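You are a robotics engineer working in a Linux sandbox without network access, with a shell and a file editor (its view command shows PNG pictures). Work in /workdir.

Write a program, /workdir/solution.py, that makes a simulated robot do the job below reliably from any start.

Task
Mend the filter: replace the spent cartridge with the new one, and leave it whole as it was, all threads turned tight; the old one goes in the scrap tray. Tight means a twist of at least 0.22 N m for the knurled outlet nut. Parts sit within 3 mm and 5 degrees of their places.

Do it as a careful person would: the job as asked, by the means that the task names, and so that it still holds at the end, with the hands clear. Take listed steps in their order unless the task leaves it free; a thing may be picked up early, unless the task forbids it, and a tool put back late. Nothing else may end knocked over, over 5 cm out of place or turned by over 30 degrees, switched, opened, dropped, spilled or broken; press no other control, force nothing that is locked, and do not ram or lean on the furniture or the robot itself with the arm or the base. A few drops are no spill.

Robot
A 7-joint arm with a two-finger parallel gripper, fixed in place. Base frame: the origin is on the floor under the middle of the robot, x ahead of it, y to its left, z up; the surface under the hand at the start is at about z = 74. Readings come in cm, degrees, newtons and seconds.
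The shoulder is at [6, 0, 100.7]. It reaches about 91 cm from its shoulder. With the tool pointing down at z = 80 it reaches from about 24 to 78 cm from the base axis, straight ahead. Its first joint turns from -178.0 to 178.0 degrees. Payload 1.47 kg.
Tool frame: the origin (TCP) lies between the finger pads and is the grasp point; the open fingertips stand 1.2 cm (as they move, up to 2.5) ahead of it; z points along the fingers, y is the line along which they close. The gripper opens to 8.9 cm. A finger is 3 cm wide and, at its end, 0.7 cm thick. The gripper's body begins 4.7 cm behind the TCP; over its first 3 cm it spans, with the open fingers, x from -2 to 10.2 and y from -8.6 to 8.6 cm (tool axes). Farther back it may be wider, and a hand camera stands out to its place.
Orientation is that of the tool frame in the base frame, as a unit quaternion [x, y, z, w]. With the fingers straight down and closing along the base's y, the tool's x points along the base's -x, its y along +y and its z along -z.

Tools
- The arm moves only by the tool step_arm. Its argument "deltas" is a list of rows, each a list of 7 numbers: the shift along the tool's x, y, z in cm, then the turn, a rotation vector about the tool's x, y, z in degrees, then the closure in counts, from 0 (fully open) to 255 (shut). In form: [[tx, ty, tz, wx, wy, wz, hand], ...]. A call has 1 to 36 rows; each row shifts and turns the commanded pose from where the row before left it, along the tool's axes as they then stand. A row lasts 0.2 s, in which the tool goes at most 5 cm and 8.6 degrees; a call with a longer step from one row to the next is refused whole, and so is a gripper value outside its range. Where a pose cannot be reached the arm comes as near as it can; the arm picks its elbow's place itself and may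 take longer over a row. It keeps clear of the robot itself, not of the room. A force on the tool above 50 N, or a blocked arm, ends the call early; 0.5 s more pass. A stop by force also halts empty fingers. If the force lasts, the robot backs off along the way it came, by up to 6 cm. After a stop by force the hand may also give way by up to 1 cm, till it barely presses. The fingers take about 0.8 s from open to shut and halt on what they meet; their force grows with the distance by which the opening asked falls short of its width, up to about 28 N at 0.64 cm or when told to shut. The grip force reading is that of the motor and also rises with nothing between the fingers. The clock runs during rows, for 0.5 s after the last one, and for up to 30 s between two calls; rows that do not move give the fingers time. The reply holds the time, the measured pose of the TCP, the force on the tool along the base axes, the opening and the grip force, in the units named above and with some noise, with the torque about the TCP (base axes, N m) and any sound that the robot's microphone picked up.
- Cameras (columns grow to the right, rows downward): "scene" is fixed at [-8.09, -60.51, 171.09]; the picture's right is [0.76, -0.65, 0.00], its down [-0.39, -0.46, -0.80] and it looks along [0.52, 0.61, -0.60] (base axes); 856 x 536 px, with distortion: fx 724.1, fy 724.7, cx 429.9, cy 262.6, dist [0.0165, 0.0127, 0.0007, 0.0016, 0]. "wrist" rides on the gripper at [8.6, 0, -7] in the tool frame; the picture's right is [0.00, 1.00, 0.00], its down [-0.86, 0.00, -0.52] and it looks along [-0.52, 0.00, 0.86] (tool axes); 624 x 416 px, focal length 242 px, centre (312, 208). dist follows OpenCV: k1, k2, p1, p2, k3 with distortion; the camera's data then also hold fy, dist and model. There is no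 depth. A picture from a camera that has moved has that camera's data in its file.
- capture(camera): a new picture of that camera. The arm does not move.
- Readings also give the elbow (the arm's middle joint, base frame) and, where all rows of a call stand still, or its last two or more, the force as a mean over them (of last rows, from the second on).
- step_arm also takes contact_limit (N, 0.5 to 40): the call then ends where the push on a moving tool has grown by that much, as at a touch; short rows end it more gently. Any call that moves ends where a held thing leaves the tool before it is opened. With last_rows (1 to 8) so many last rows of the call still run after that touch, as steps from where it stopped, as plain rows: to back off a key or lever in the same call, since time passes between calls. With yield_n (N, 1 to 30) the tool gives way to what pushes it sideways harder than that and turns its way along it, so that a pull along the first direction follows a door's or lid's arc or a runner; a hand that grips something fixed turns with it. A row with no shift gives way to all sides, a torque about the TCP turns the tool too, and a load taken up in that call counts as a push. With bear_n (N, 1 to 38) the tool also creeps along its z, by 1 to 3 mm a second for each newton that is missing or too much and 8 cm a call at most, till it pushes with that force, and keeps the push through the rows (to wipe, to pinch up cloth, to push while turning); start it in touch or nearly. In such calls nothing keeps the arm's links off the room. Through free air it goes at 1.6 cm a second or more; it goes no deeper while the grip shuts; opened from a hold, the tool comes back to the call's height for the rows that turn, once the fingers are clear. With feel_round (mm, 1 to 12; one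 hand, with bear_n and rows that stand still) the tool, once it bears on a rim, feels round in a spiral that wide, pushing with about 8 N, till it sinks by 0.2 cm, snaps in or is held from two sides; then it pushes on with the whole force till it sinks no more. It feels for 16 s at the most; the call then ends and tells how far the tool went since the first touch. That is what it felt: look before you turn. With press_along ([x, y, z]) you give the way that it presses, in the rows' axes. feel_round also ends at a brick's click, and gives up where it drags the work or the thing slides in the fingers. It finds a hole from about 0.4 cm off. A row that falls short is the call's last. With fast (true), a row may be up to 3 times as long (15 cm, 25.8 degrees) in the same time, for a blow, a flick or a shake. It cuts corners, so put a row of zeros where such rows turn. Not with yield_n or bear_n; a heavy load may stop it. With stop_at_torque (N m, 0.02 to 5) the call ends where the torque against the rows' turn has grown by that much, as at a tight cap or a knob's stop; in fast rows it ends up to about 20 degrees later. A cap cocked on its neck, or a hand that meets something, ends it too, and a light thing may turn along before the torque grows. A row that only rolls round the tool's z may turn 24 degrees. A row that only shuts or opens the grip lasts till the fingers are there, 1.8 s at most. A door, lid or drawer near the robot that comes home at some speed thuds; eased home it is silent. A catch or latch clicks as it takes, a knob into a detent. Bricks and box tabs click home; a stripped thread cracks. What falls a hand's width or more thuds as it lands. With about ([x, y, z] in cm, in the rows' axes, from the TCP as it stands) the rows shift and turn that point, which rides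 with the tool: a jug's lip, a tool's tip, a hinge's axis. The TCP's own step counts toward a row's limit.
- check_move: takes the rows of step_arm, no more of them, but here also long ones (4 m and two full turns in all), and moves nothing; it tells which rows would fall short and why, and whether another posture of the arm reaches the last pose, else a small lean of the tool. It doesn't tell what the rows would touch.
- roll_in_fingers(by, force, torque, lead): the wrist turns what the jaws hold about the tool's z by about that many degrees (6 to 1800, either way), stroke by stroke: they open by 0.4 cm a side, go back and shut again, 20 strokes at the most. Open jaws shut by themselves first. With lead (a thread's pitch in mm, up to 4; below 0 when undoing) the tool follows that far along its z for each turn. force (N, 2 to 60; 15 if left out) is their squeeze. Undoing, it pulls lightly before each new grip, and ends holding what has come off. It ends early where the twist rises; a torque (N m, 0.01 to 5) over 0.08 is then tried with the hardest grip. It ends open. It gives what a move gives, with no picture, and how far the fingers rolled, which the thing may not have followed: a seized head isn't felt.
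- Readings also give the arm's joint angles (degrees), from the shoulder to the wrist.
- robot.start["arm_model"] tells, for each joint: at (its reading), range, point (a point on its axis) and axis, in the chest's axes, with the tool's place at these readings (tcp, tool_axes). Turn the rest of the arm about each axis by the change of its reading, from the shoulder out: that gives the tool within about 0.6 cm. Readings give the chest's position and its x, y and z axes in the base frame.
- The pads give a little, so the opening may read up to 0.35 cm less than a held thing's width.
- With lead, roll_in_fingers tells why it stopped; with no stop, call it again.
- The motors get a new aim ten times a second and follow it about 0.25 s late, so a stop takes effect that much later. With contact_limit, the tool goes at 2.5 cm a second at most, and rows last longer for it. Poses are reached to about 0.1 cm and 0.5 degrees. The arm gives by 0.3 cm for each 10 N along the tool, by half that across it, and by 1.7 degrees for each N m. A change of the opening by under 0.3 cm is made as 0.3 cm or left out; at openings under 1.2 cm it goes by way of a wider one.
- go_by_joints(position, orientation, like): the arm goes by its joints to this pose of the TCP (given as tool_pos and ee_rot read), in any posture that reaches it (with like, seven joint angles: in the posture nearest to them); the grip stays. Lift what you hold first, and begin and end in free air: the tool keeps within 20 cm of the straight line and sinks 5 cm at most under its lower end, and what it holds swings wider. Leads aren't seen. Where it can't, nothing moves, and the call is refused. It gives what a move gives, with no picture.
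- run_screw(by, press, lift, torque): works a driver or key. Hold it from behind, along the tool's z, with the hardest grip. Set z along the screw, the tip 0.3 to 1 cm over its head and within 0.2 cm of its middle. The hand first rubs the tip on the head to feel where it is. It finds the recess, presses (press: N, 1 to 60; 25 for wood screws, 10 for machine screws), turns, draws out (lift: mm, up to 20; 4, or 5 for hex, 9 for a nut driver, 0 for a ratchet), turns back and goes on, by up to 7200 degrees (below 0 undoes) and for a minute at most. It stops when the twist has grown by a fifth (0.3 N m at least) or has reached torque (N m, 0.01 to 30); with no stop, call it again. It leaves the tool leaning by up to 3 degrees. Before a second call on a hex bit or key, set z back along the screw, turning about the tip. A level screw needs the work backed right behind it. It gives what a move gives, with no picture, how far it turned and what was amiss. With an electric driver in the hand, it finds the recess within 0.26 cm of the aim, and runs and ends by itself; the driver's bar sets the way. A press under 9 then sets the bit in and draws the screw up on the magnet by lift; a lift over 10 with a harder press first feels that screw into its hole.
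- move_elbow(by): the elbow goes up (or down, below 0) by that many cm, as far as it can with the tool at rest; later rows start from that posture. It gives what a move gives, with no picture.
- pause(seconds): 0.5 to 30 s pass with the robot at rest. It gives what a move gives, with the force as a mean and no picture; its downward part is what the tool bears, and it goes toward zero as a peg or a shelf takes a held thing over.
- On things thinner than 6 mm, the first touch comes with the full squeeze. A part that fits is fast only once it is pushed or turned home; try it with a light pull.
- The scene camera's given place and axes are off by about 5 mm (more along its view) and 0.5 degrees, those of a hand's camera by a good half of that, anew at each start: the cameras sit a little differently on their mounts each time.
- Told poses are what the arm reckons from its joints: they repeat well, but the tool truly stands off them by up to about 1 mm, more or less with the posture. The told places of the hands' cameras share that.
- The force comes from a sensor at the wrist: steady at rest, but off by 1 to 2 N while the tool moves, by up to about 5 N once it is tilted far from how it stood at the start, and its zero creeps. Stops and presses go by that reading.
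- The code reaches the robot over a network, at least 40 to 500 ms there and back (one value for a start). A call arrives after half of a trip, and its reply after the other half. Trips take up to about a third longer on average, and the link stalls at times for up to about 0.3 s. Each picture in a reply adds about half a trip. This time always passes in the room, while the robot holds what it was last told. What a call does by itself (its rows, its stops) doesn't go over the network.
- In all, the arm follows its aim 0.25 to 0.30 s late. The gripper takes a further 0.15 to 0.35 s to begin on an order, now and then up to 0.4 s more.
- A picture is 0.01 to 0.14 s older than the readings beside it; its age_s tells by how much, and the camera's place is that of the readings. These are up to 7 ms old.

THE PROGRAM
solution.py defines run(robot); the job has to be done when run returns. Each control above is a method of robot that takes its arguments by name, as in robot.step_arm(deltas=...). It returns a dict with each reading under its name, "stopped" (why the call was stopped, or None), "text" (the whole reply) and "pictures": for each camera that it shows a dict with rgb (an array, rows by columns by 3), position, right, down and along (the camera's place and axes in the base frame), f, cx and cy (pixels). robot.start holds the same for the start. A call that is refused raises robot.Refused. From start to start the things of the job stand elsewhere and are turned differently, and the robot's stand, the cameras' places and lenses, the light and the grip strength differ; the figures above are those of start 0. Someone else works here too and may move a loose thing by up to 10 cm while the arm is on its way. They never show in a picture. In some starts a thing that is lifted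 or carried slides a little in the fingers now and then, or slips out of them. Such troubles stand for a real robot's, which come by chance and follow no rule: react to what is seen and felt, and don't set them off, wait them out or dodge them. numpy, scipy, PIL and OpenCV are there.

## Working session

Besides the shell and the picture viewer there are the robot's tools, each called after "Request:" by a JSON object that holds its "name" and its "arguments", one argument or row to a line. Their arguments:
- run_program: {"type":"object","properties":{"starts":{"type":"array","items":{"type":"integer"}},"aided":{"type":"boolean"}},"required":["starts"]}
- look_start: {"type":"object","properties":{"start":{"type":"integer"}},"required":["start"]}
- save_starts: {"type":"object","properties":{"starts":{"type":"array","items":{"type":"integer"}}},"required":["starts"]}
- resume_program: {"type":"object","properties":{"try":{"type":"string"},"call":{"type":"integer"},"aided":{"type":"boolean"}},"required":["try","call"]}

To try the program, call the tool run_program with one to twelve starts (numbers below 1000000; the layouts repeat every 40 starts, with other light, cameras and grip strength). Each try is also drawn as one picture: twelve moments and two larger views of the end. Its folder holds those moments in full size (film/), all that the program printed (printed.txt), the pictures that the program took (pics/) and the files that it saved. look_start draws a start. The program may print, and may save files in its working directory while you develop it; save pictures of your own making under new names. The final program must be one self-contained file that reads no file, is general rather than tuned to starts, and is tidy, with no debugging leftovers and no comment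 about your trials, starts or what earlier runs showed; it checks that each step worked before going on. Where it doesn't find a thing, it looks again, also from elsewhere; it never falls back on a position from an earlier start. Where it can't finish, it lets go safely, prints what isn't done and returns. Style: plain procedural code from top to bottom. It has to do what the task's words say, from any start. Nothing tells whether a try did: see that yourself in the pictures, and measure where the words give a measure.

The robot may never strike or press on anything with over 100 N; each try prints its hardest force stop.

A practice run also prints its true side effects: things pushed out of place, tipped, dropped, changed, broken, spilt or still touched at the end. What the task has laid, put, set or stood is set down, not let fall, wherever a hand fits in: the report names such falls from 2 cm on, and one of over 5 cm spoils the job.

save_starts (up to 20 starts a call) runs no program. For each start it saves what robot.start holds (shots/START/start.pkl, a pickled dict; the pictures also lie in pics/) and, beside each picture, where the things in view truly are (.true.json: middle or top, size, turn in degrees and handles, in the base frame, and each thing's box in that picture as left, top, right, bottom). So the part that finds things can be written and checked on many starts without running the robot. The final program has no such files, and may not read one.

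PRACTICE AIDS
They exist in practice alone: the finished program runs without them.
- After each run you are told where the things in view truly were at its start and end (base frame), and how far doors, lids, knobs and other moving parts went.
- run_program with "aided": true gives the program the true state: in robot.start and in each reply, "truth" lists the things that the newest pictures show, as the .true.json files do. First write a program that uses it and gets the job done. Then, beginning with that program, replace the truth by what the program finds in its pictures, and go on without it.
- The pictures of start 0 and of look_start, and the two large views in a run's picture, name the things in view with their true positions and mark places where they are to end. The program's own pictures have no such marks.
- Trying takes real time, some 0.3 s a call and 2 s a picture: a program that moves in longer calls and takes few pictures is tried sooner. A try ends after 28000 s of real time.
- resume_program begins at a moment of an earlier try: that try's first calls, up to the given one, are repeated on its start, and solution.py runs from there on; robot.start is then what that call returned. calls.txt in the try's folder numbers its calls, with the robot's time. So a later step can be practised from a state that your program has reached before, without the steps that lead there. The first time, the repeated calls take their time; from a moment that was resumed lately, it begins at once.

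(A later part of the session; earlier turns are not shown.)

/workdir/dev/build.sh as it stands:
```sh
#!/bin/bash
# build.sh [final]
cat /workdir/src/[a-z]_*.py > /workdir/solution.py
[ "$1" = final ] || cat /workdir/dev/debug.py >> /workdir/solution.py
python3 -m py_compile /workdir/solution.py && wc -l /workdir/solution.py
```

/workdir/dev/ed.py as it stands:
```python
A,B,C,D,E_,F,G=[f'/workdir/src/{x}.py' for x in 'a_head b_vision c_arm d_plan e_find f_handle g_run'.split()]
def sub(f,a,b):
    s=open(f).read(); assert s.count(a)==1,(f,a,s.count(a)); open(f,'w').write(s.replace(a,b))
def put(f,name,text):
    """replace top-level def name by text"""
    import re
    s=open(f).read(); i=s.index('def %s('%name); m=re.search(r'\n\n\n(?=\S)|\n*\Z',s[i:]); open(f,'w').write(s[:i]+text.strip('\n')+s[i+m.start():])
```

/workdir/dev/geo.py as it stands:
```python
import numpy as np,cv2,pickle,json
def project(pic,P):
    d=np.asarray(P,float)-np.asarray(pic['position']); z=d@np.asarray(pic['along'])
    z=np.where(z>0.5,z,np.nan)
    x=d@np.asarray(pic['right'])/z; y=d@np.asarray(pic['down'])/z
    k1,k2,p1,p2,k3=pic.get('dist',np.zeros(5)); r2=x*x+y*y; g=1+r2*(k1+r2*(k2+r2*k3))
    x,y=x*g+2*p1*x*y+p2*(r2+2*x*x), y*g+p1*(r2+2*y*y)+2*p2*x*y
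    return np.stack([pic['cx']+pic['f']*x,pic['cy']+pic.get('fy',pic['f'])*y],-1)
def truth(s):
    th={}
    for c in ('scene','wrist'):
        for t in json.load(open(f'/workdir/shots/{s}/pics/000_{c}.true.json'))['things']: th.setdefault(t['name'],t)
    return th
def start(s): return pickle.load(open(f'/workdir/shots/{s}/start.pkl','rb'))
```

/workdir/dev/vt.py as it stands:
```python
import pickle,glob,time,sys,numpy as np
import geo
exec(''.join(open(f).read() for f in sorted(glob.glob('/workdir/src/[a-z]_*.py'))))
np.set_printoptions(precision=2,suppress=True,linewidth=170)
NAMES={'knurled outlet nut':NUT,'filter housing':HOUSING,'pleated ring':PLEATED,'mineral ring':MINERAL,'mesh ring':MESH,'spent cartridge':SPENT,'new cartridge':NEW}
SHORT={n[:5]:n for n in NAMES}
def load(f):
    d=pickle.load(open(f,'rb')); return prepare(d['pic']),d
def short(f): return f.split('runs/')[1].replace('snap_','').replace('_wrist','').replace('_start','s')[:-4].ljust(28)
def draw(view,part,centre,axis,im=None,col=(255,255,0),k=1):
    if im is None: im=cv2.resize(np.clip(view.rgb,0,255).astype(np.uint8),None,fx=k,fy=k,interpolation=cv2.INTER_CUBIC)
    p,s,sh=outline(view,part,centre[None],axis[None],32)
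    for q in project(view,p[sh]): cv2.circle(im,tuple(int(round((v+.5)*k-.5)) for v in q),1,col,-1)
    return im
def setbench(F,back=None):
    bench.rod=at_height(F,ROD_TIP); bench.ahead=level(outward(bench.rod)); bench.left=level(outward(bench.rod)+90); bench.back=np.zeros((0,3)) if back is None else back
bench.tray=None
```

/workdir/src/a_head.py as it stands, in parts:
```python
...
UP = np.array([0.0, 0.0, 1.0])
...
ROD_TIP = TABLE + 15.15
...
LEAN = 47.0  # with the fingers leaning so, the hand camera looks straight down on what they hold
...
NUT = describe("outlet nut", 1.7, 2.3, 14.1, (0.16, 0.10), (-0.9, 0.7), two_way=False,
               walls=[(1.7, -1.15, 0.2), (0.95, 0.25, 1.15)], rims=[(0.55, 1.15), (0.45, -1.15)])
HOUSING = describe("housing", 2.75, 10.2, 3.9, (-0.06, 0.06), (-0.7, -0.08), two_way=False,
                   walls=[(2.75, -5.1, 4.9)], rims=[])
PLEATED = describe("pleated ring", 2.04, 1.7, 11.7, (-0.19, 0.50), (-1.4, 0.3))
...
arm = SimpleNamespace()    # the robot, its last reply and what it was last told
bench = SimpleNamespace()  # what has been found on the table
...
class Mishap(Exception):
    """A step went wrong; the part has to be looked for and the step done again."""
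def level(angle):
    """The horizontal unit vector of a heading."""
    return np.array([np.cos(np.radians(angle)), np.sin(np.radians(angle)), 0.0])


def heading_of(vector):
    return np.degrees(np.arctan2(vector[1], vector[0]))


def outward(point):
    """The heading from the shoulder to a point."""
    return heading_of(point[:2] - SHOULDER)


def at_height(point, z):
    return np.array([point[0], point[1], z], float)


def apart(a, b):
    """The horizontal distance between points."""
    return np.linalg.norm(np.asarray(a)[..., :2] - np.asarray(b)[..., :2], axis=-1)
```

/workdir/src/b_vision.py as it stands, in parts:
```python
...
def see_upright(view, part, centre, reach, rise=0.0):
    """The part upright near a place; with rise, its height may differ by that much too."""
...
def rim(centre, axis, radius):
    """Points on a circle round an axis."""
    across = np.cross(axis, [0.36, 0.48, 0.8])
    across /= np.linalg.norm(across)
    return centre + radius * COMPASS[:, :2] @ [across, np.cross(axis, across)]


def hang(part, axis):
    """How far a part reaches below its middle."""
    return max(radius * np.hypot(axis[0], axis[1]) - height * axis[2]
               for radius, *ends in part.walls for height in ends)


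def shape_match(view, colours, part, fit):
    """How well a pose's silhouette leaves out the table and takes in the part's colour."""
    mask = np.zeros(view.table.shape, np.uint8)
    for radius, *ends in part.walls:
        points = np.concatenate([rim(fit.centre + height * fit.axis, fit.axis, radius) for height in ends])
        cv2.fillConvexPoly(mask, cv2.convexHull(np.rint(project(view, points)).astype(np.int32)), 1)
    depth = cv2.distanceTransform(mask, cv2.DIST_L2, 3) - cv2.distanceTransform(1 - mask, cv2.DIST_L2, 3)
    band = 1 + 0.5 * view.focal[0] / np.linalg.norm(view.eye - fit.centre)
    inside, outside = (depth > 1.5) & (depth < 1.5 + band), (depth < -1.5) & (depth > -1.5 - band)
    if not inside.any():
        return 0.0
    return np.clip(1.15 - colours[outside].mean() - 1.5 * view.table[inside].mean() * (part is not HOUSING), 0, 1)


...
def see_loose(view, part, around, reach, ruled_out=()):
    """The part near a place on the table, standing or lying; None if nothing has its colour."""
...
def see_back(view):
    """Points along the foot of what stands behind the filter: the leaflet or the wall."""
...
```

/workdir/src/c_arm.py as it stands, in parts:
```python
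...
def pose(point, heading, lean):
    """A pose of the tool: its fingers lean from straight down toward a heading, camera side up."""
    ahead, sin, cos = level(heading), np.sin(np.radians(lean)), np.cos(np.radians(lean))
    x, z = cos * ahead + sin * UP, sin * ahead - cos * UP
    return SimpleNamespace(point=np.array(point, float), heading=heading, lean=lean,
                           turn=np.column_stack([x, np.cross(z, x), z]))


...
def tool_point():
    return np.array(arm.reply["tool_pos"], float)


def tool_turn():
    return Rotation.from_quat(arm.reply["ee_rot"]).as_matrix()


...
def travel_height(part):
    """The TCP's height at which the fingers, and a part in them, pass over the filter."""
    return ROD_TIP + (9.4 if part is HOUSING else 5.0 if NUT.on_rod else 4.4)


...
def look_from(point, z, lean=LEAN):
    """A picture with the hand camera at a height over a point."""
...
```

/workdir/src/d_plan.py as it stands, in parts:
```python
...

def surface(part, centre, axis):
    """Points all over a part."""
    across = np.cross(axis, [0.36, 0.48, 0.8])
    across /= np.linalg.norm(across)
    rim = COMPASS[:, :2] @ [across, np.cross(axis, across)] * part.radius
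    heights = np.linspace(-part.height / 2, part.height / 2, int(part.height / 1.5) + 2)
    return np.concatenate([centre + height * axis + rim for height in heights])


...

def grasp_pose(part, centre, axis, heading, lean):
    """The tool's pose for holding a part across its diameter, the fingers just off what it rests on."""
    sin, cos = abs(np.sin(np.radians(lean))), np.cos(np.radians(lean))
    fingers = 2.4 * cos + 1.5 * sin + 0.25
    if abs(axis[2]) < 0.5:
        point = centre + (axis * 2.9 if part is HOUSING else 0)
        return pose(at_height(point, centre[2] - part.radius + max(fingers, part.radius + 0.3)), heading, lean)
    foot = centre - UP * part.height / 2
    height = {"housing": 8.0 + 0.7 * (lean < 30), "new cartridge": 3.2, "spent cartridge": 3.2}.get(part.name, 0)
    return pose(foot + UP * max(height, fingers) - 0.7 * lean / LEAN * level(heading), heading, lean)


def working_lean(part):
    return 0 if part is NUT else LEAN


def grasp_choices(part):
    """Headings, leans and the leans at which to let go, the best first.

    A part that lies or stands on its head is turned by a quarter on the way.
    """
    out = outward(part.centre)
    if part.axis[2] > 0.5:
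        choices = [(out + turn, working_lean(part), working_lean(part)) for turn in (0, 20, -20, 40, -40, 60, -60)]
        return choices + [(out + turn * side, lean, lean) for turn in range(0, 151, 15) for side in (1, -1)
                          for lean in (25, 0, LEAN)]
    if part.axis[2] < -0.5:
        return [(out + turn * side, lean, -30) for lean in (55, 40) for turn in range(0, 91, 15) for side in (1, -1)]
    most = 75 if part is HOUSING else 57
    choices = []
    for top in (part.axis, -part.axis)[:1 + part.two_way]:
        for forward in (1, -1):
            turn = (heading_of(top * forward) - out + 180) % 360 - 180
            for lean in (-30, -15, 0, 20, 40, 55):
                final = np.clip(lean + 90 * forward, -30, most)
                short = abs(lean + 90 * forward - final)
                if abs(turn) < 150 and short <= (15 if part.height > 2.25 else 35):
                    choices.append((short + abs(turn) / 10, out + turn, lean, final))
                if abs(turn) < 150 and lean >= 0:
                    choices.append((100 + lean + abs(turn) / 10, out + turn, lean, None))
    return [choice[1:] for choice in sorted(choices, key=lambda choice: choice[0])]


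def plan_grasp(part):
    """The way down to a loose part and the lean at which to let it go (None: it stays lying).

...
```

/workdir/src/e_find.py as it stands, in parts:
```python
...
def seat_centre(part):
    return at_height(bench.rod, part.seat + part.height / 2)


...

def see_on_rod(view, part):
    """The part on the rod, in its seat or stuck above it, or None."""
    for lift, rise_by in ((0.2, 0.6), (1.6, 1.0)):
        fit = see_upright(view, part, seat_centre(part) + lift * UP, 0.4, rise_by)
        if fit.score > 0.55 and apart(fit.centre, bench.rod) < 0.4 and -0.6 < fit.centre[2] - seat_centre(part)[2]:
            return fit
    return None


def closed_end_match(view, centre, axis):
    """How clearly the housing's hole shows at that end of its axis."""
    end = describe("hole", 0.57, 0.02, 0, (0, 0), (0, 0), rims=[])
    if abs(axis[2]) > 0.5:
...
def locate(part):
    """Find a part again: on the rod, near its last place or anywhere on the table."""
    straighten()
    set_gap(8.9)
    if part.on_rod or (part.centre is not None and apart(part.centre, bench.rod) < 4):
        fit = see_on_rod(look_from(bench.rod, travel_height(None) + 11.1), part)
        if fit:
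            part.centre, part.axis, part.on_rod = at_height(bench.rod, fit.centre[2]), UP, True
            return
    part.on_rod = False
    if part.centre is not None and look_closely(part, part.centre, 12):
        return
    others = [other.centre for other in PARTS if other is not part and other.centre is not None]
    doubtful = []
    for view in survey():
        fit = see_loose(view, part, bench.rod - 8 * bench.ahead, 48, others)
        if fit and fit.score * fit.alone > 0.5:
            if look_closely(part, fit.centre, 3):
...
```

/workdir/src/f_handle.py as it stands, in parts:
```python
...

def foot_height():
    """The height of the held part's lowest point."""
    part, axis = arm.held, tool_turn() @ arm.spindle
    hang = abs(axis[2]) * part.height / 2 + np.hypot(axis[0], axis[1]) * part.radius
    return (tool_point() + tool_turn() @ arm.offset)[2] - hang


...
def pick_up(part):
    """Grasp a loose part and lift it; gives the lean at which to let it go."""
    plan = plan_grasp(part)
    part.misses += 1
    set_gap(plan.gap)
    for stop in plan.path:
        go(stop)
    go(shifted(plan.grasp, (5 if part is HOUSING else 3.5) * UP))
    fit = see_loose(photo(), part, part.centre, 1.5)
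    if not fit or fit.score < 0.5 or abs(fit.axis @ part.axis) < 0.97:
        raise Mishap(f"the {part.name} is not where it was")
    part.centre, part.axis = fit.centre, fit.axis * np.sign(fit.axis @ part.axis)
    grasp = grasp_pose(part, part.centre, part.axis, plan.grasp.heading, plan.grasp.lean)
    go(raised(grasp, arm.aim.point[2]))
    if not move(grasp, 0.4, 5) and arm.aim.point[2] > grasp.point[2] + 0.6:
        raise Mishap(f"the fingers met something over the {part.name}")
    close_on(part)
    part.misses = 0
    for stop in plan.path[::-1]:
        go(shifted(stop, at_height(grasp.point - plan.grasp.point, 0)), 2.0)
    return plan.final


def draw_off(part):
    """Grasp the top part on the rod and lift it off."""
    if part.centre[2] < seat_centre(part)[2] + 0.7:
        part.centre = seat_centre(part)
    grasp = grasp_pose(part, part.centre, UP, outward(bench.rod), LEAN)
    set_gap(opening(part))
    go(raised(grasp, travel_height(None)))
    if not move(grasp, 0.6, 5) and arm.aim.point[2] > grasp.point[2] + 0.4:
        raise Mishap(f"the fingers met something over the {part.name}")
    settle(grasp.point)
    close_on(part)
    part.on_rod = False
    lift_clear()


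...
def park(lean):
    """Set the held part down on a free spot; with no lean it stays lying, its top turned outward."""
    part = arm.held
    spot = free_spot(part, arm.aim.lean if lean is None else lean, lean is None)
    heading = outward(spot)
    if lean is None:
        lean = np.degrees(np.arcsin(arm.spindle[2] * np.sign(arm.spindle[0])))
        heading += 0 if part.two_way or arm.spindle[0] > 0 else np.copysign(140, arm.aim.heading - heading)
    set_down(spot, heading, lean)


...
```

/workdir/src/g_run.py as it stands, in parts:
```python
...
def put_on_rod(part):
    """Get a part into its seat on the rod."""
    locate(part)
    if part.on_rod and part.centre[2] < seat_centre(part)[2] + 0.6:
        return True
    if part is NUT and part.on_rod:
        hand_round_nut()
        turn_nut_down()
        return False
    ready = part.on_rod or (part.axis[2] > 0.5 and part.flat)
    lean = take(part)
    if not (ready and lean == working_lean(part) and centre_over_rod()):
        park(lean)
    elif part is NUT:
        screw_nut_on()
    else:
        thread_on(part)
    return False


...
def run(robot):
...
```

```bash
cd /workdir/dev && cat > t4.py <<'E'
from vt import *
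from multiprocessing import Pool
def one(run):
    out=[]
    s=int(run.split('start')[1])%40; F=np.array(geo.truth(s)['filter housing']['centre']); setbench(F)
    v,d=load(glob.glob(run+'/snap_002*')[0]); bench.back=see_back(v)
    for f in sorted(glob.glob(run+'/snap_*wrist*')):
        tag=f.split('_wrist_')[-1][:-4]; kind=tag.split('_')[0]
        if kind not in('survey','near','survey0'): continue
        v,d=load(f); n='new cartridge' if kind=='survey0' else SHORT[tag[-5:]]; T=d['truth'][n]; c=np.array(T['centre'])
        if c[2]>80: continue
        for k,p in NAMES.items(): p.on_rod=apart(d['truth'][k]['centre'],F)<1
        r=see_loose(v,NAMES[n],c+[1,1,0],4) if kind=='near' else see_loose(v,NAMES[n],F-10*bench.ahead,40,[F])
        lean=r and np.degrees(np.arccos(r.axis[2])); t=T['tilt'] if n[0]=='k' else min(T['tilt'],180-T['tilt'])
        ok=r and np.linalg.norm(r.centre-c)<1 and abs(lean-t)<15 and r.score>.62
        out.append(None if ok else ' '.join(map(str,[short(f),T['tilt'],'d%.0f'%apart(c,F),*(['none'] if r is None else [r.centre-c,'lean %.0f'%lean,' | '.join('%.2f sh%.2f L%d'%(x.score,x.shape,x.length) for x in v.fits)])])))
    return out
R=sum(Pool(8).map(one,sorted(glob.glob('../runs/010_*'))),[]); print(len(R)); print('\n'.join(filter(None,R)))
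E
OMP_NUM_THREADS=1 python3 t4.py
```

```text
46
010s0/041_survey_mesh        0 d29 [13.51 51.47  0.05] lean 0 0.55 sh1.00 L140 | 0.50 sh1.00 L137
010s14/025_survey_pleat      90 d19 [13.78 12.05 -0.06] lean 90 0.33 sh0.71 L147 | 0.52 sh0.81 L110
010s15/041_survey_mesh       0 d29 [18.16  7.63  0.05] lean 0 0.51 sh0.88 L104 | 0.24 sh0.49 L119
010s15/044_near_mesh         0 d29 [ 0.08 -0.09  0.05] lean 0 0.42 sh1.00 L270 | 0.37 sh0.74 L210
010s34/017_survey_filte      90 d50 [ 20.6  -30.52   2.4 ] lean 0 0.24 sh0.96 L228 | 0.20 sh0.93 L232
010s34/025_survey_pleat      0 d25 [17.76 12.25  1.24] lean 90 0.29 sh0.58 L147 | 0.48 sh0.71 L117
010s34/041_survey_mesh       180 d38 [33.41 26.98  1.44] lean 90 0.55 sh0.98 L135 | 0.70 sh1.00 L131
010s59/033_survey_miner      0 d23 [-0.92 -0.53  0.94] lean 90 0.27 sh0.69 L153 | 0.31 sh0.88 L134
010s59/036_near_miner        0 d23 none
010s59/049_survey_spent      0 d32 [ 0.21 -0.07  0.  ] lean 0 0.36 sh1.00 L183 | 0.19 sh0.60 L213
```

```bash
cd /workdir/dev && python3 - <<'E'
from ed import *
sub(B,'''    return np.clip(1.15 - colours[outside].mean() - 1.5 * view.table[inside].mean() * (part is not HOUSING), 0, 1)
''','''    see_through = 0 if part is HOUSING else view.table[inside].mean()
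    return np.clip(1.15 - 0.6 * colours[outside].mean() - 1.5 * see_through, 0, 1)
''')
put(D,'surface','''
def surface(part, centre, axis):
    """Points all over a part."""
    heights = np.linspace(-part.height / 2, part.height / 2, int(part.height / 1.5) + 2)
    return np.concatenate([rim(centre + height * axis, axis, part.radius) for height in heights])
''')
put(D,'grasp_pose','''
def grasp_pose(part, centre, axis, heading, lean):
    """The tool's pose for holding a part across its diameter, the fingers just off what it rests on."""
    sin, cos = abs(np.sin(np.radians(lean))), np.cos(np.radians(lean))
    fingers = 2.4 * cos + 1.5 * sin + 0.25
    floor = centre[2] - hang(part, axis)
    if abs(axis[2]) < 0.9:
        point = centre + axis * {"housing": 2.9, "outlet nut": -0.45}.get(part.name, 0)
        return pose(at_height(point, floor + max(fingers, part.radius + 0.3)), heading, lean)
    height = {"housing": 8.0 + 0.7 * (lean < 30), "new cartridge": 3.2, "spent cartridge": 3.2}.get(part.name, 0)
    return pose(at_height(centre, floor + max(height, fingers)) - 0.7 * lean / LEAN * level(heading), heading, lean)
''')
put(D,'grasp_choices','''
def grasp_choices(part):
    """Headings, leans and the leans at which to let go, the best first.

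    A part that lies is turned on the way till it stands or will drop onto its foot; one that stands
    on its head is laid down first.
    """
    out = outward(part.centre)
    if part.axis[2] > 0.9:
        choices = [(out + turn, working_lean(part), working_lean(part)) for turn in (0, 20, -20, 40, -40, 60, -60)]
        return choices + [(out + turn * side, lean, lean) for turn in range(0, 151, 15) for side in (1, -1)
                          for lean in (25, 0, LEAN)]
    if part.axis[2] < -0.9:
        return [(out + turn * side, lean, -30) for lean in (55, 40) for turn in range(0, 91, 15) for side in (1, -1)]
    most = 75 if part is HOUSING else 57
    choices = []
    for top in (part.axis, -part.axis)[:1 + part.two_way]:
        for forward in (1, -1):
            turn = (heading_of(top * forward) - out + 180) % 360 - 180
            for lean in (-30, -15, 0, 20, 40, 55):
                upright = lean + forward * np.degrees(np.arccos(top[2]))
                final = np.clip(upright, -30, most)
                short = abs(upright - final)
                if abs(turn) < 150 and short <= (15 if part.height > 3 else 35):
                    choices.append((short + abs(turn) / 10, out + turn, lean, final))
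                if abs(turn) < 150 and lean >= 0:
                    choices.append((100 + lean + abs(turn) / 10, out + turn, lean, None))
    return [choice[1:] for choice in sorted(choices, key=lambda choice: choice[0])]
''')
put(F,'foot_height','''
def foot_height():
    """The height of the held part's lowest point."""
    return (tool_point() + tool_turn() @ arm.offset)[2] - hang(arm.held, tool_turn() @ arm.spindle)
''')
sub(F,'''    if not fit or fit.score < 0.5 or abs(fit.axis @ part.axis) < 0.97:
        raise Mishap(f"the {part.name} is not where it was")
    part.centre, part.axis = fit.centre, fit.axis * np.sign(fit.axis @ part.axis)
''','''    if fit and fit.score > 0.5 and abs(fit.axis @ part.axis) > 0.97:
        part.centre, part.axis = fit.centre, fit.axis * np.sign(fit.axis @ part.axis)
    elif part.misses < 2:
        raise Mishap(f"the {part.name} is not where it was")
''')
sub(F,'''        lean = np.degrees(np.arcsin(arm.spindle[2] * np.sign(arm.spindle[0])))
''','''        lean = np.clip(np.degrees(np.arcsin(arm.spindle[2] * np.sign(arm.spindle[0]))), -30, 57)
''')
E
grep -n "axis\[2\]" ../src/*.py | cut -c1-170; n=$(grep -n "did not close" ../runs/016_start34/log.txt | head -1 | cut -d: -f1); sed -n "$((n-8)),$((n+12))p" ../runs/016_start34/log.txt | sed 's/  */ /g; s/J\[[^]]*\]//; s/\[ /[/g; s/ \]/]/g' | cut -c1-200
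```

```text
../src/b_vision.py:220:    return max(radius * np.hypot(axis[0], axis[1]) - height * axis[2]
../src/d_plan.py:52:    if abs(axis[2]) < 0.9:
../src/d_plan.py:70:    if part.axis[2] > 0.9:
../src/d_plan.py:74:    if part.axis[2] < -0.9:
../src/e_find.py:89:    if abs(axis[2]) > 0.5:
../src/g_run.py:44:    if not part.on_rod and part.axis[2] > 0.5 and room(work_poses(part), 6, surface(part, part.centre, UP)) > 1:
../src/g_run.py:74:    ready = part.on_rod or (part.axis[2] > 0.5 and part.flat)
 424.7 set_gap 5.68 -> [70.02 3.99 93.54] F[-0.5 0.2 0.7] M-0.03 gap5.68/0  E20 
 425.6 move pose[70.2 4. 93.55] h4 l47 3.00 -> [70.02 3.99 93.54] F[-0.4 0.1 0.5] M-0.03 gap5.68/0  E20 
 429.1 move pose[70.2 4. 86.21] h4 l47 0.60 5 -> [70.06 4.01 86.24] F[-0.3 0.2 0.7] M-0.03 gap5.68/0  E21 
 429.9 move pose[70.32 4. 86.21] h4 l47 -> [70.13 3.97 86.28] F[-0.4 0.2 0.5] M-0.04 gap5.68/0  E21 
 430.8 move pose[70.38 4.02 86.21] h4 l47 -> [70.12 3.96 86.28] F[-0.5 0.2 0.7] M-0.03 gap5.68/0  E21 
 431.6 move pose[70.44 4.06 86.21] h4 l47 -> [70.27 4.01 86.26] F[-0.4 -0.1 0.6] M0.00 gap5.68/0  E21 
 432.5 move pose[70.39 4.05 86.21] h4 l47 -> [70.26 4.01 86.26] F[-0.4 0.1 0.5] M-0.02 gap5.68/0  E21 
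 434.3 set_gap 3.75 -> [70.27 4.01 86.27] F[-0.3 -0.2 1.1] M0.00 gap3.80/1  E21 
 434.3 !! draw_off Mishap('the fingers did not close on the mesh ring as they should')
 434.3 > free_hand 
 436.4 set_gap 5.70 -> [70.27 4.01 86.27] F[-0.6 0. 0.4] M-0.02 gap5.68/0  E21 
 438.0 move pose[70.39 4.05 93.55] h4 l47 1.50 -> [70.17 4.02 93.58] F[-0.2 0.1 0.6] M-0.02 gap5.68/0  E20 
 438.0 > put_aside mesh ring
 438.0 > locate mesh ring
 439.8 set_gap 8.90 -> [70.18 4.01 93.58] F[-0.2 0.2 0.8] M-0.04 gap8.87/0  E20 
 440.7 move pose[70.16 4. 93.59] h4 l47 3.00 -> [70. 3.95 93.66] F[-0.2 0.3 0.4] M-0.05 gap8.87/0  E20 
 440.7 see_upright view25 mesh ring [70.9 4.05 83.05] 0.40 0.60 -> fit[71.01 4.14 83.61] ax[0. 0. 1.] s0.86 sup0.86 hue0.92
 440.7 > draw_off mesh ring
 443.0 set_gap 5.68 -> [69.99 3.95 93.65] F[-0.3 0.1 0.6] M-0.02 gap5.68/0  E20 
 443.9 move pose[70.2 4. 93.55] h4 l47 3.00 -> [70. 3.96 93.56] F[-0.4 0.2 0.6] M-0.04 gap5.68/0  E20 
 447.5 move pose[70.2 4. 85.94] h4 l47 0.60 5 -> [70.05 3.95 85.92] F[-0.3 0.3 0.4] M-0.03 gap5.68/0  E21 
```

```bash
cd /workdir && cat > dev/st1.py <<'E'
import re,sys,glob,numpy as np
seat={'outlet nut':89.25,'housing':83.0,'pleated ring':86.55,'mineral ring':84.6,'mesh ring':82.85,'spent cartridge':80.4,'new cartridge':80.4}
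for run in sys.argv[1:]:
    out=[]
    for l in open(run+'/log.txt'):
        m=re.search(r'see_upright view(\d+) ([a-z ]+) \[[^]]*\] 0.40 (0.60|1.00) -> fit\[([^]]*)\] .* s(\S+) ',l)
        if m: out.append('%s%s:%+.1f/%s'%(m[2][:4],m[1],float(m[4].split()[2])-seat[m[2]],m[5][2:]))
    print(run[5:],' '.join(out))
E
python3 dev/st1.py runs/016_*
```

```text
016_start1 outl8:+0.0/0.88 hous12:-0.0/0.96 plea16:+0.3/0.86 mine20:+0.4/0.84 mesh24:+0.5/0.89 spen29:+0.2/0.92 new 38:+0.4/0.86 mesh42:+0.7/0.89 mesh45:+0.6/0.93 mine49:+0.4/0.89 plea53:+0.2/0.86 hous57:+0.0/0.94 outl61:+0.0/0.88
016_start11 outl8:-0.0/0.85 hous12:-0.1/0.95 plea16:-0.2/0.83 mine20:+0.4/0.88 mesh24:+0.4/0.89 spen29:+0.3/0.93 new 38:+0.5/0.87 mesh42:+0.4/0.91 mine46:+0.4/0.90 plea50:+0.0/0.87 hous54:-0.0/0.97 outl62:+0.1/0.83
016_start17 outl8:+0.0/0.82 hous12:+0.0/0.92 plea16:+0.3/0.86 mine20:+0.5/0.93 mesh24:+0.6/0.91 spen29:+0.3/0.92 new 40:+0.5/0.87 mesh44:+0.6/0.86 mine48:+0.5/0.95 plea52:+0.3/0.86 hous56:-0.0/0.89
016_start2 outl8:-0.0/0.89 hous12:-0.1/0.97 plea16:+0.2/0.84 mine20:+0.4/0.97 mesh24:+0.5/0.89 spen29:+0.1/0.92 new 38:+0.3/0.87 mesh42:+0.5/0.93 mine46:+0.3/0.90 plea50:+0.2/0.87 hous54:-0.0/0.98 outl60:+0.0/0.89
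016_start20 outl8:+0.0/0.88 hous12:-0.0/0.95 plea16:+0.0/0.84 mine20:+0.3/0.97 mesh24:+0.4/0.95 spen29:+0.2/0.89 new 38:+0.4/0.87 mesh42:+0.4/0.88 mine46:+0.4/0.97 plea50:+0.0/0.86 hous54:-0.0/0.96 outl58:-0.0/0.87
016_start21 outl8:+0.0/0.87 hous12:-0.0/0.94 plea16:+0.3/0.85 mine20:+0.4/0.90 mesh24:+0.6/0.90 spen29:+0.2/0.94 new 38:+0.4/0.88 mesh42:+0.5/0.92 mine46:+0.4/0.91 plea50:+0.2/0.83 hous54:-0.0/0.95 outl58:+0.0/0.86
016_start25 outl8:-0.0/0.89 hous12:-0.0/0.95 plea16:+0.0/0.87 mine20:+0.2/0.93 mesh24:+0.3/0.92 spen29:+0.1/0.93 new 38:+0.4/0.88 mesh42:+0.5/0.90 mine46:+0.3/0.97 plea50:+0.0/0.89 hous54:-0.1/0.94 outl58:-0.1/0.85
016_start30 outl9:-0.0/0.84 hous13:-0.0/0.91 plea17:-0.0/0.88 mine21:+0.5/0.91 mesh25:+0.5/0.91 spen30:+0.2/0.90 new 41:+0.4/0.92 mesh45:+0.6/0.84 mesh48:+0.5/0.88 mine52:+0.4/0.92 plea56:+0.2/0.84 hous60:-0.0/0.95 outl64:-0.0/0.79
016_start32 outl8:+0.0/0.88 hous12:+0.0/0.97 plea16:-0.1/0.86 mine20:+0.3/0.96 mesh24:+0.4/0.92 spen29:+0.2/0.93 spen31:+0.2/0.88 new 40:+0.3/0.91 mesh44:+0.4/0.93 mine48:+0.3/0.98 plea52:-0.1/0.85 hous56:+0.0/0.97 outl65:-0.0/0.89
016_start34 outl8:-0.0/0.84 hous12:-0.0/0.92 plea16:+0.1/0.85 mine20:+0.5/0.97 mesh24:+1.0/0.79 mesh25:+0.8/0.86 spen31:+0.2/0.84 new 40:+0.5/0.89 mesh44:+0.7/0.86 mesh47:+0.6/0.91 mine51:+0.4/0.97 plea55:-0.0/0.86 hous59:-0.0/0.95 outl63:-0.0/0.80
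```

```bash
cd /workdir/dev && python3 - <<'E'
from ed import *
put(E_,'see_on_rod','''
def see_on_rod(view, part):
    """The part's middle if it is on the rod, in its seat or stuck above it, else None."""
    seat = seat_centre(part)
    doubt = 0.6 + 0.25 * max(0, PLEATED.seat + 1 - part.seat - min(part.height, 10 * (part is HOUSING) + 1))
    for lift in np.arange(0.2, ROD_TIP - part.seat + 0.7, 1.4):
        fit = see_upright(view, part, seat + lift * UP, 0.4, 0.7)
        over = fit.centre[2] - seat[2]
        if fit.score > 0.55 + 0.1 * (lift > 2) and apart(fit.centre, bench.rod) < 0.45 and over > -0.6:
            return seat + UP * (over - 0.3) * (over > doubt)
    return None
''')
sub(E_,'''    doubt = 0.6 + 0.25 * max(0, PLEATED.seat + 1 - part.seat - min(part.height, 10 * (part is HOUSING) + 1))
''','''    doubt = 0.6 if part in (NUT, HOUSING) else 0.9 if part is PLEATED else 1.5  # lower parts are judged less well
''')
sub(E_,'''        fit = see_on_rod(look_from(bench.rod, travel_height(None) + 11.1), part)
        if fit:
            part.centre, part.axis, part.on_rod = at_height(bench.rod, fit.centre[2]), UP, True
            return
''','''        centre = see_on_rod(look_from(bench.rod, travel_height(None) + 11.1), part)
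        if centre is not None:
            part.centre, part.axis, part.on_rod = centre, UP, True
            return
''')
sub(E_,"doubt = 0.6 if part in (NUT, HOUSING) else 0.9 if part is PLEATED else 1.5  # lower parts are judged less well",
 'doubt = {"outlet nut": 0.5, "housing": 0.6, "pleated ring": 0.9}.get(part.name, 1.5)  # of the height as seen')
sub(F,'''    if part.centre[2] < seat_centre(part)[2] + 0.7:
        part.centre = seat_centre(part)
''','')
sub(G,'part.centre[2] < seat_centre(part)[2] + 0.6:','part.centre[2] < seat_centre(part)[2] + 0.1:')
E
cd .. && dev/build.sh && cat > dev/res.py <<'E'
# summary of mishaps per run folder
import sys,glob
for r in sorted(glob.glob('/workdir/runs/%s_*'%sys.argv[1])):
    L=open(r+'/log.txt').read().split('\n')
    print(r.split('/')[-1],len(L),[l.split()[0]+' '+l.split("('")[-1][4:34] for l in L if '!!' in l][:8])
E
```

```text
1351 /workdir/solution.py
```

Request:
{"name": "run_program", "arguments": {
  "starts": [57,46,47,41,67,72,43,44,45,48,49,50]
}}

```text
start 57: the program ran to its end; ended at 1097 s after 354 calls; force stops 0; side effects: none; picture: runs/017_start57/film.png
truly, at the start (base frame, cm): new cartridge middle [60.6, 23.5, 75.8], turned 61.0 degrees; mesh ring middle [66.0, 9.0, 82.8], turned -90.0 degrees; mineral ring middle [66.0, 9.0, 84.6], turned -90.0 degrees; pleated ring middle [66.0, 9.0, 86.5], turned -90.0 degrees; filter housing middle [66.0, 9.0, 83.0], turned -90.0 degrees; knurled outlet nut middle [66.0, 9.0, 89.3], turned -90.0 degrees; spent cartridge middle [66.0, 9.0, 80.4], turned -90.0 degrees; scrap tray top [64.8, -22.3, 74.4], turned -114.0 degrees
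truly, at the end (base frame, cm): new cartridge middle [66.1, 8.9, 80.4], turned 47.0 degrees; mesh ring middle [65.9, 9.0, 82.8], turned -93.0 degrees; mineral ring middle [66.1, 9.1, 84.6], turned -91.0 degrees; pleated ring middle [66.0, 9.1, 86.5], turned -91.0 degrees; filter housing middle [66.0, 9.0, 83.0], turned -92.0 degrees; knurled outlet nut middle [66.0, 9.0, 89.3], turned -103.0 degrees; spent cartridge middle [64.9, -22.4, 76.2], turned -121.0 degrees; scrap tray top [64.8, -22.3, 74.4], turned -114.0 degrees; scrap tray middle [64.8, -22.3, 75.5], turned -114.0 degrees; shower filter leaflet middle [94.6, 7.2, 87.3], turned -89.0 degrees
the nut bears a twist of 0.47 N m
the filter is mended

start 46: the program ran to its end; ended at 1056 s after 348 calls; force stops 0; side effects: none; picture: runs/017_start46/film.png
truly, at the start (base frame, cm): new cartridge middle [65.1, 33.6, 75.8], turned -135.0 degrees; mesh ring middle [66.0, 19.0, 82.8], turned -90.0 degrees; mineral ring middle [66.0, 19.0, 84.6], turned -90.0 degrees; pleated ring middle [66.0, 19.0, 86.5], turned -90.0 degrees; filter housing middle [66.0, 19.0, 83.0], turned -90.0 degrees; knurled outlet nut middle [66.0, 19.0, 89.3], turned -90.0 degrees; spent cartridge middle [66.0, 19.0, 80.4], turned -90.0 degrees; scrap tray top [62.7, -11.4, 74.4], turned -99.0 degrees
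truly, at the end (base frame, cm): new cartridge middle [65.9, 19.0, 80.4], turned -147.0 degrees; mesh ring middle [66.0, 18.9, 82.8], turned -89.0 degrees; mineral ring middle [66.0, 18.9, 84.6], turned -89.0 degrees; pleated ring middle [66.0, 19.0, 86.5], turned -89.0 degrees; filter housing middle [66.0, 19.1, 83.0], turned -98.0 degrees; knurled outlet nut middle [66.0, 19.0, 89.2], turned 173.0 degrees; spent cartridge middle [62.9, -11.6, 76.2], turned -118.0 degrees; scrap tray top [62.7, -11.4, 74.4], turned -99.0 degrees; scrap tray middle [62.7, -11.4, 75.5], turned -99.0 degrees
the nut bears a twist of 0.42 N m
the filter is mended

start 47: the program ran to its end; ended at 1057 s after 362 calls; force stops 0; side effects: none; picture: runs/017_start47/film.png
truly, at the start (base frame, cm): new cartridge middle [68.3, 12.1, 75.8], turned -18.0 degrees; mesh ring middle [66.0, -1.0, 82.8], turned -90.0 degrees; mineral ring middle [66.0, -1.0, 84.6], turned -90.0 degrees; pleated ring middle [66.0, -1.0, 86.5], turned -90.0 degrees; filter housing middle [66.0, -1.0, 83.0], turned -90.0 degrees; knurled outlet nut middle [66.0, -1.0, 89.3], turned -90.0 degrees; spent cartridge middle [66.0, -1.0, 80.4], turned -90.0 degrees; scrap tray top [60.7, -21.5, 74.4], turned -65.0 degrees
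truly, at the end (base frame, cm): new cartridge middle [66.0, -1.1, 80.4], turned -30.0 degrees; mesh ring middle [66.0, -1.0, 82.8], turned -91.0 degrees; mineral ring middle [66.1, -1.0, 84.6], turned -91.0 degrees; pleated ring middle [65.9, -0.9, 86.5], turned -90.0 degrees; filter housing middle [66.0, -0.9, 83.0], turned -89.0 degrees; knurled outlet nut middle [66.0, -1.0, 89.2], turned 82.0 degrees; spent cartridge middle [60.9, -21.5, 76.2], turned -110.0 degrees; scrap tray top [60.7, -21.5, 74.4], turned -65.0 degrees; scrap tray middle [60.7, -21.5, 75.5], turned -65.0 degrees; shower filter leaflet middle [89.3, -4.8, 87.3], turned -90.0 degrees
the outlet nut is not where it was; looking again
the nut bears a twist of 0.50 N m
the filter is mended

start 41: the program ran to its end; ended at 1089 s after 382 calls; force stops 0; side effects: none; picture: runs/017_start41/film.png
truly, at the start (base frame, cm): new cartridge middle [63.5, 32.8, 75.8], turned 59.0 degrees; mesh ring middle [71.0, 19.0, 82.8], turned -90.0 degrees; mineral ring middle [71.0, 19.0, 84.6], turned -90.0 degrees; pleated ring middle [71.0, 19.0, 86.5], turned -90.0 degrees; filter housing middle [71.0, 19.0, 83.0], turned -90.0 degrees; knurled outlet nut middle [71.0, 19.0, 89.3], turned -90.0 degrees; spent cartridge middle [71.0, 19.0, 80.4], turned -90.0 degrees; scrap tray top [70.5, -3.3, 74.4], turned -121.0 degrees
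truly, at the end (base frame, cm): new cartridge middle [71.0, 19.1, 80.4], turned 46.0 degrees; mesh ring middle [71.1, 19.1, 82.8], turned -89.0 degrees; mineral ring middle [71.0, 19.1, 84.6], turned -89.0 degrees; pleated ring middle [71.0, 19.0, 86.5], turned -89.0 degrees; filter housing middle [71.0, 19.1, 83.0], turned -88.0 degrees; knurled outlet nut middle [71.0, 19.0, 89.2], turned -109.0 degrees; spent cartridge middle [70.7, -3.2, 76.2], turned -107.0 degrees; scrap tray top [70.5, -3.3, 74.4], turned -121.0 degrees; scrap tray middle [70.5, -3.3, 75.5], turned -121.0 degrees; shower filter leaflet middle [92.9, 15.1, 87.3], turned -97.0 degrees
the nut bears a twist of 0.41 N m
the filter is mended

start 67: the program ran to its end; ended at 1051 s after 351 calls; force stops 0; side effects: none; picture: runs/017_start67/film.png
truly, at the start (base frame, cm): new cartridge middle [54.5, 14.8, 75.8], turned 116.0 degrees; mesh ring middle [66.0, -1.0, 82.8], turned -90.0 degrees; mineral ring middle [66.0, -1.0, 84.6], turned -90.0 degrees; pleated ring middle [66.0, -1.0, 86.5], turned -90.0 degrees; filter housing middle [66.0, -1.0, 83.0], turned -90.0 degrees; knurled outlet nut middle [66.0, -1.0, 89.3], turned -90.0 degrees; spent cartridge middle [66.0, -1.0, 80.4], turned -90.0 degrees; scrap tray top [61.8, -29.4, 74.4], turned -117.0 degrees
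truly, at the end (base frame, cm): new cartridge middle [66.1, -0.9, 80.4], turned 100.0 degrees; mesh ring middle [66.1, -1.0, 82.8], turned -89.0 degrees; mineral ring middle [66.0, -1.1, 84.6], turned -90.0 degrees; pleated ring middle [66.0, -1.0, 86.5], turned -90.0 degrees; filter housing middle [66.0, -0.9, 83.0], turned -90.0 degrees; knurled outlet nut middle [66.0, -1.0, 89.3], turned -91.0 degrees; spent cartridge middle [62.1, -29.3, 76.2], turned -116.0 degrees; scrap tray top [61.8, -29.4, 74.4], turned -117.0 degrees; shower filter leaflet middle [88.7, -4.4, 87.3], turned -96.0 degrees; scrap tray middle [61.8, -29.4, 75.5], turned -117.0 degrees
the nut bears a twist of 0.34 N m
the filter is mended

start 72: the program ran to its end; ended at 1083 s after 355 calls; force stops 0; side effects: none; picture: runs/017_start72/film.png
truly, at the start (base frame, cm): new cartridge middle [49.8, -35.6, 75.8], turned -56.0 degrees; mesh ring middle [60.1, -40.3, 82.8], turned -135.0 degrees; mineral ring middle [60.1, -40.3, 84.6], turned -135.0 degrees; pleated ring middle [60.1, -40.3, 86.5], turned -135.0 degrees; filter housing middle [60.1, -40.3, 83.0], turned -135.0 degrees; knurled outlet nut middle [60.1, -40.3, 89.3], turned -135.0 degrees; spent cartridge middle [60.1, -40.3, 80.4], turned -135.0 degrees; scrap tray top [42.4, -50.1, 74.4], turned -156.0 degrees; scrap tray middle [42.4, -50.1, 75.5], turned -156.0 degrees
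truly, at the end (base frame, cm): new cartridge middle [60.2, -40.3, 80.4], turned -53.0 degrees; mesh ring middle [60.2, -40.3, 82.8], turned -136.0 degrees; mineral ring middle [60.1, -40.4, 84.6], turned -136.0 degrees; pleated ring middle [60.1, -40.4, 86.5], turned -136.0 degrees; filter housing middle [60.1, -40.3, 83.0], turned -134.0 degrees; knurled outlet nut middle [60.1, -40.3, 89.2], turned 22.0 degrees; spent cartridge middle [42.4, -50.1, 76.2], turned -152.0 degrees; scrap tray top [42.4, -50.1, 74.4], turned -156.0 degrees; scrap tray middle [42.4, -50.1, 75.5], turned -156.0 degrees
the nut bears a twist of 0.41 N m
the filter is mended

start 43: the program ran to its end; ended at 1014 s after 364 calls; force stops 0; side effects: none; picture: runs/017_start43/film.png
truly, at the start (base frame, cm): new cartridge middle [52.9, 33.8, 75.8], turned -52.0 degrees; mesh ring middle [66.0, 14.0, 82.8], turned -90.0 degrees; mineral ring middle [66.0, 14.0, 84.6], turned -90.0 degrees; pleated ring middle [66.0, 14.0, 86.5], turned -90.0 degrees; filter housing middle [66.0, 14.0, 83.0], turned -90.0 degrees; knurled outlet nut middle [66.0, 14.0, 89.3], turned -90.0 degrees; spent cartridge middle [66.0, 14.0, 80.4], turned -90.0 degrees; scrap tray top [69.6, -10.5, 74.4], turned -54.0 degrees
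truly, at the end (base frame, cm): new cartridge middle [66.0, 14.1, 80.4], turned -74.0 degrees; mesh ring middle [66.0, 14.1, 82.8], turned -91.0 degrees; mineral ring middle [66.1, 14.1, 84.6], turned -90.0 degrees; pleated ring middle [66.0, 14.0, 86.5], turned -90.0 degrees; filter housing middle [66.0, 14.1, 83.0], turned -89.0 degrees; knurled outlet nut middle [66.0, 14.0, 89.2], turned -111.0 degrees; spent cartridge middle [69.8, -10.5, 76.2], turned -112.0 degrees; scrap tray top [69.6, -10.5, 74.4], turned -54.0 degrees; scrap tray middle [69.6, -10.5, 75.5], turned -54.0 degrees
the nut bears a twist of 0.37 N m
the filter is mended

start 44: the program ran to its end; ended at 1098 s after 418 calls; force stops 0; side effects: none; picture: runs/017_start44/film.png
truly, at the start (base frame, cm): new cartridge middle [66.4, 45.4, 75.8], turned -115.0 degrees; mesh ring middle [66.0, 19.0, 82.8], turned -90.0 degrees; mineral ring middle [66.0, 19.0, 84.6], turned -90.0 degrees; pleated ring middle [66.0, 19.0, 86.5], turned -90.0 degrees; filter housing middle [66.0, 19.0, 83.0], turned -90.0 degrees; knurled outlet nut middle [66.0, 19.0, 89.3], turned -90.0 degrees; spent cartridge middle [66.0, 19.0, 80.4], turned -90.0 degrees; scrap tray top [72.4, -10.0, 74.4], turned -103.0 degrees
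truly, at the end (base frame, cm): new cartridge middle [66.0, 19.0, 80.4], turned -135.0 degrees; mesh ring middle [66.0, 19.1, 82.8], turned -89.0 degrees; mineral ring middle [66.1, 19.0, 84.6], turned -89.0 degrees; pleated ring middle [66.0, 19.1, 86.5], turned -88.0 degrees; filter housing middle [66.0, 19.0, 83.0], turned -87.0 degrees; knurled outlet nut middle [66.0, 19.0, 89.2], turned 113.0 degrees; spent cartridge middle [72.7, -9.8, 76.2], turned -115.0 degrees; scrap tray top [72.4, -10.0, 74.4], turned -103.0 degrees; scrap tray middle [72.4, -10.0, 75.5], turned -103.0 degrees
the nut bears a twist of 0.41 N m
the filter is mended

start 45: the program ran to its end; ended at 1102 s after 402 calls; force stops 0; side effects: none; picture: runs/017_start45/film.png
truly, at the start (base frame, cm): new cartridge middle [75.7, 32.5, 75.8], turned -89.0 degrees; mesh ring middle [71.0, 4.0, 82.8], turned -90.0 degrees; mineral ring middle [71.0, 4.0, 84.6], turned -90.0 degrees; pleated ring middle [71.0, 4.0, 86.5], turned -90.0 degrees; filter housing middle [71.0, 4.0, 83.0], turned -90.0 degrees; knurled outlet nut middle [71.0, 4.0, 89.3], turned -90.0 degrees; spent cartridge middle [71.0, 4.0, 80.4], turned -90.0 degrees; scrap tray top [66.1, -12.8, 74.4], turned -113.0 degrees
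truly, at the end (base frame, cm): new cartridge middle [71.0, 4.0, 80.4], turned -109.0 degrees; mesh ring middle [71.0, 4.0, 82.8], turned -90.0 degrees; mineral ring middle [71.1, 4.0, 84.6], turned -90.0 degrees; pleated ring middle [71.1, 4.1, 86.5], turned -90.0 degrees; filter housing middle [71.1, 4.0, 83.0], turned -90.0 degrees; knurled outlet nut middle [71.0, 4.0, 89.2], turned -107.0 degrees; spent cartridge middle [66.4, -12.7, 76.2], turned -106.0 degrees; scrap tray top [66.1, -12.8, 74.4], turned -113.0 degrees; scrap tray middle [66.1, -12.8, 75.5], turned -113.0 degrees
the outlet nut is not where it was; looking again
the nut bears a twist of 0.56 N m
the filter is mended

start 48: the program ran to its end; ended at 997 s after 348 calls; force stops 0; side effects: none; picture: runs/017_start48/film.png
truly, at the start (base frame, cm): new cartridge middle [73.0, 33.3, 75.8], turned 43.0 degrees; mesh ring middle [66.0, -1.0, 82.8], turned -90.0 degrees; mineral ring middle [66.0, -1.0, 84.6], turned -90.0 degrees; pleated ring middle [66.0, -1.0, 86.5], turned -90.0 degrees; filter housing middle [66.0, -1.0, 83.0], turned -90.0 degrees; knurled outlet nut middle [66.0, -1.0, 89.3], turned -90.0 degrees; spent cartridge middle [66.0, -1.0, 80.4], turned -90.0 degrees; scrap tray top [60.6, -31.0, 74.4], turned -112.0 degrees; scrap tray middle [60.6, -31.0, 75.5], turned -112.0 degrees
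truly, at the end (base frame, cm): new cartridge middle [66.0, -1.0, 80.4], turned 15.0 degrees; mesh ring middle [65.9, -0.9, 82.8], turned -90.0 degrees; mineral ring middle [66.0, -1.0, 84.6], turned -90.0 degrees; pleated ring middle [66.1, -0.9, 86.5], turned -90.0 degrees; filter housing middle [66.1, -1.0, 83.0], turned -89.0 degrees; knurled outlet nut middle [66.0, -1.0, 89.3], turned -88.0 degrees; spent cartridge middle [60.6, -31.0, 76.2], turned -118.0 degrees; scrap tray top [60.6, -31.0, 74.4], turned -112.0 degrees; scrap tray middle [60.6, -31.0, 75.5], turned -112.0 degrees; shower filter leaflet middle [93.8, -7.6, 87.3], turned -94.0 degrees
the nut bears a twist of 0.35 N m
the filter is mended

start 49: the program ran to its end; ended at 1040 s after 366 calls; force stops 0; side effects: none; picture: runs/017_start49/film.png
truly, at the start (base frame, cm): new cartridge middle [57.0, 35.0, 75.8], turned 107.0 degrees; mesh ring middle [66.0, 19.0, 82.8], turned -90.0 degrees; mineral ring middle [66.0, 19.0, 84.6], turned -90.0 degrees; pleated ring middle [66.0, 19.0, 86.5], turned -90.0 degrees; filter housing middle [66.0, 19.0, 83.0], turned -90.0 degrees; knurled outlet nut middle [66.0, 19.0, 89.3], turned -90.0 degrees; spent cartridge middle [66.0, 19.0, 80.4], turned -90.0 degrees; scrap tray top [58.7, -2.5, 74.4], turned -115.0 degrees
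truly, at the end (base frame, cm): new cartridge middle [66.1, 19.0, 80.4], turned 90.0 degrees; mesh ring middle [66.0, 19.0, 82.8], turned -88.0 degrees; mineral ring middle [66.0, 18.9, 84.6], turned -91.0 degrees; pleated ring middle [66.0, 19.1, 86.5], turned -90.0 degrees; filter housing middle [66.0, 19.0, 83.0], turned -88.0 degrees; knurled outlet nut middle [66.0, 19.0, 89.3], turned -117.0 degrees; spent cartridge middle [58.7, -2.4, 76.2], turned -109.0 degrees; scrap tray top [58.7, -2.5, 74.4], turned -115.0 degrees; scrap tray middle [58.7, -2.5, 75.5], turned -115.0 degrees; shower filter leaflet middle [86.0, 11.8, 87.3], turned -87.0 degrees
the housing slipped out; looking again
the nut bears a twist of 0.35 N m
the filter is mended

start 50: the program ran to its end; ended at 1000 s after 371 calls; force stops 0; side effects: none; picture: runs/017_start50/film.png
truly, at the start (base frame, cm): new cartridge middle [53.9, 3.7, 75.8], turned -141.0 degrees; mesh ring middle [66.0, 9.0, 82.8], turned -90.0 degrees; mineral ring middle [66.0, 9.0, 84.6], turned -90.0 degrees; pleated ring middle [66.0, 9.0, 86.5], turned -90.0 degrees; filter housing middle [66.0, 9.0, 83.0], turned -90.0 degrees; knurled outlet nut middle [66.0, 9.0, 89.3], turned -90.0 degrees; spent cartridge middle [66.0, 9.0, 80.4], turned -90.0 degrees; scrap tray top [61.2, -16.0, 74.4], turned -61.0 degrees; scrap tray middle [61.2, -16.0, 75.5], turned -61.0 degrees
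truly, at the end (base frame, cm): new cartridge middle [66.0, 9.1, 80.4], turned -137.0 degrees; mesh ring middle [66.0, 9.0, 82.8], turned -92.0 degrees; mineral ring middle [66.0, 9.0, 84.6], turned -91.0 degrees; pleated ring middle [66.1, 9.0, 86.5], turned -91.0 degrees; filter housing middle [66.0, 9.1, 83.0], turned -93.0 degrees; knurled outlet nut middle [66.0, 9.0, 89.2], turned -113.0 degrees; spent cartridge middle [61.1, -16.1, 76.2], turned -115.0 degrees; scrap tray top [61.2, -16.0, 74.4], turned -61.0 degrees; scrap tray middle [61.2, -16.0, 75.5], turned -61.0 degrees; shower filter leaflet middle [91.3, -0.2, 87.3], turned -88.0 degrees
the nut bears a twist of 0.38 N m
the filter is mended
```

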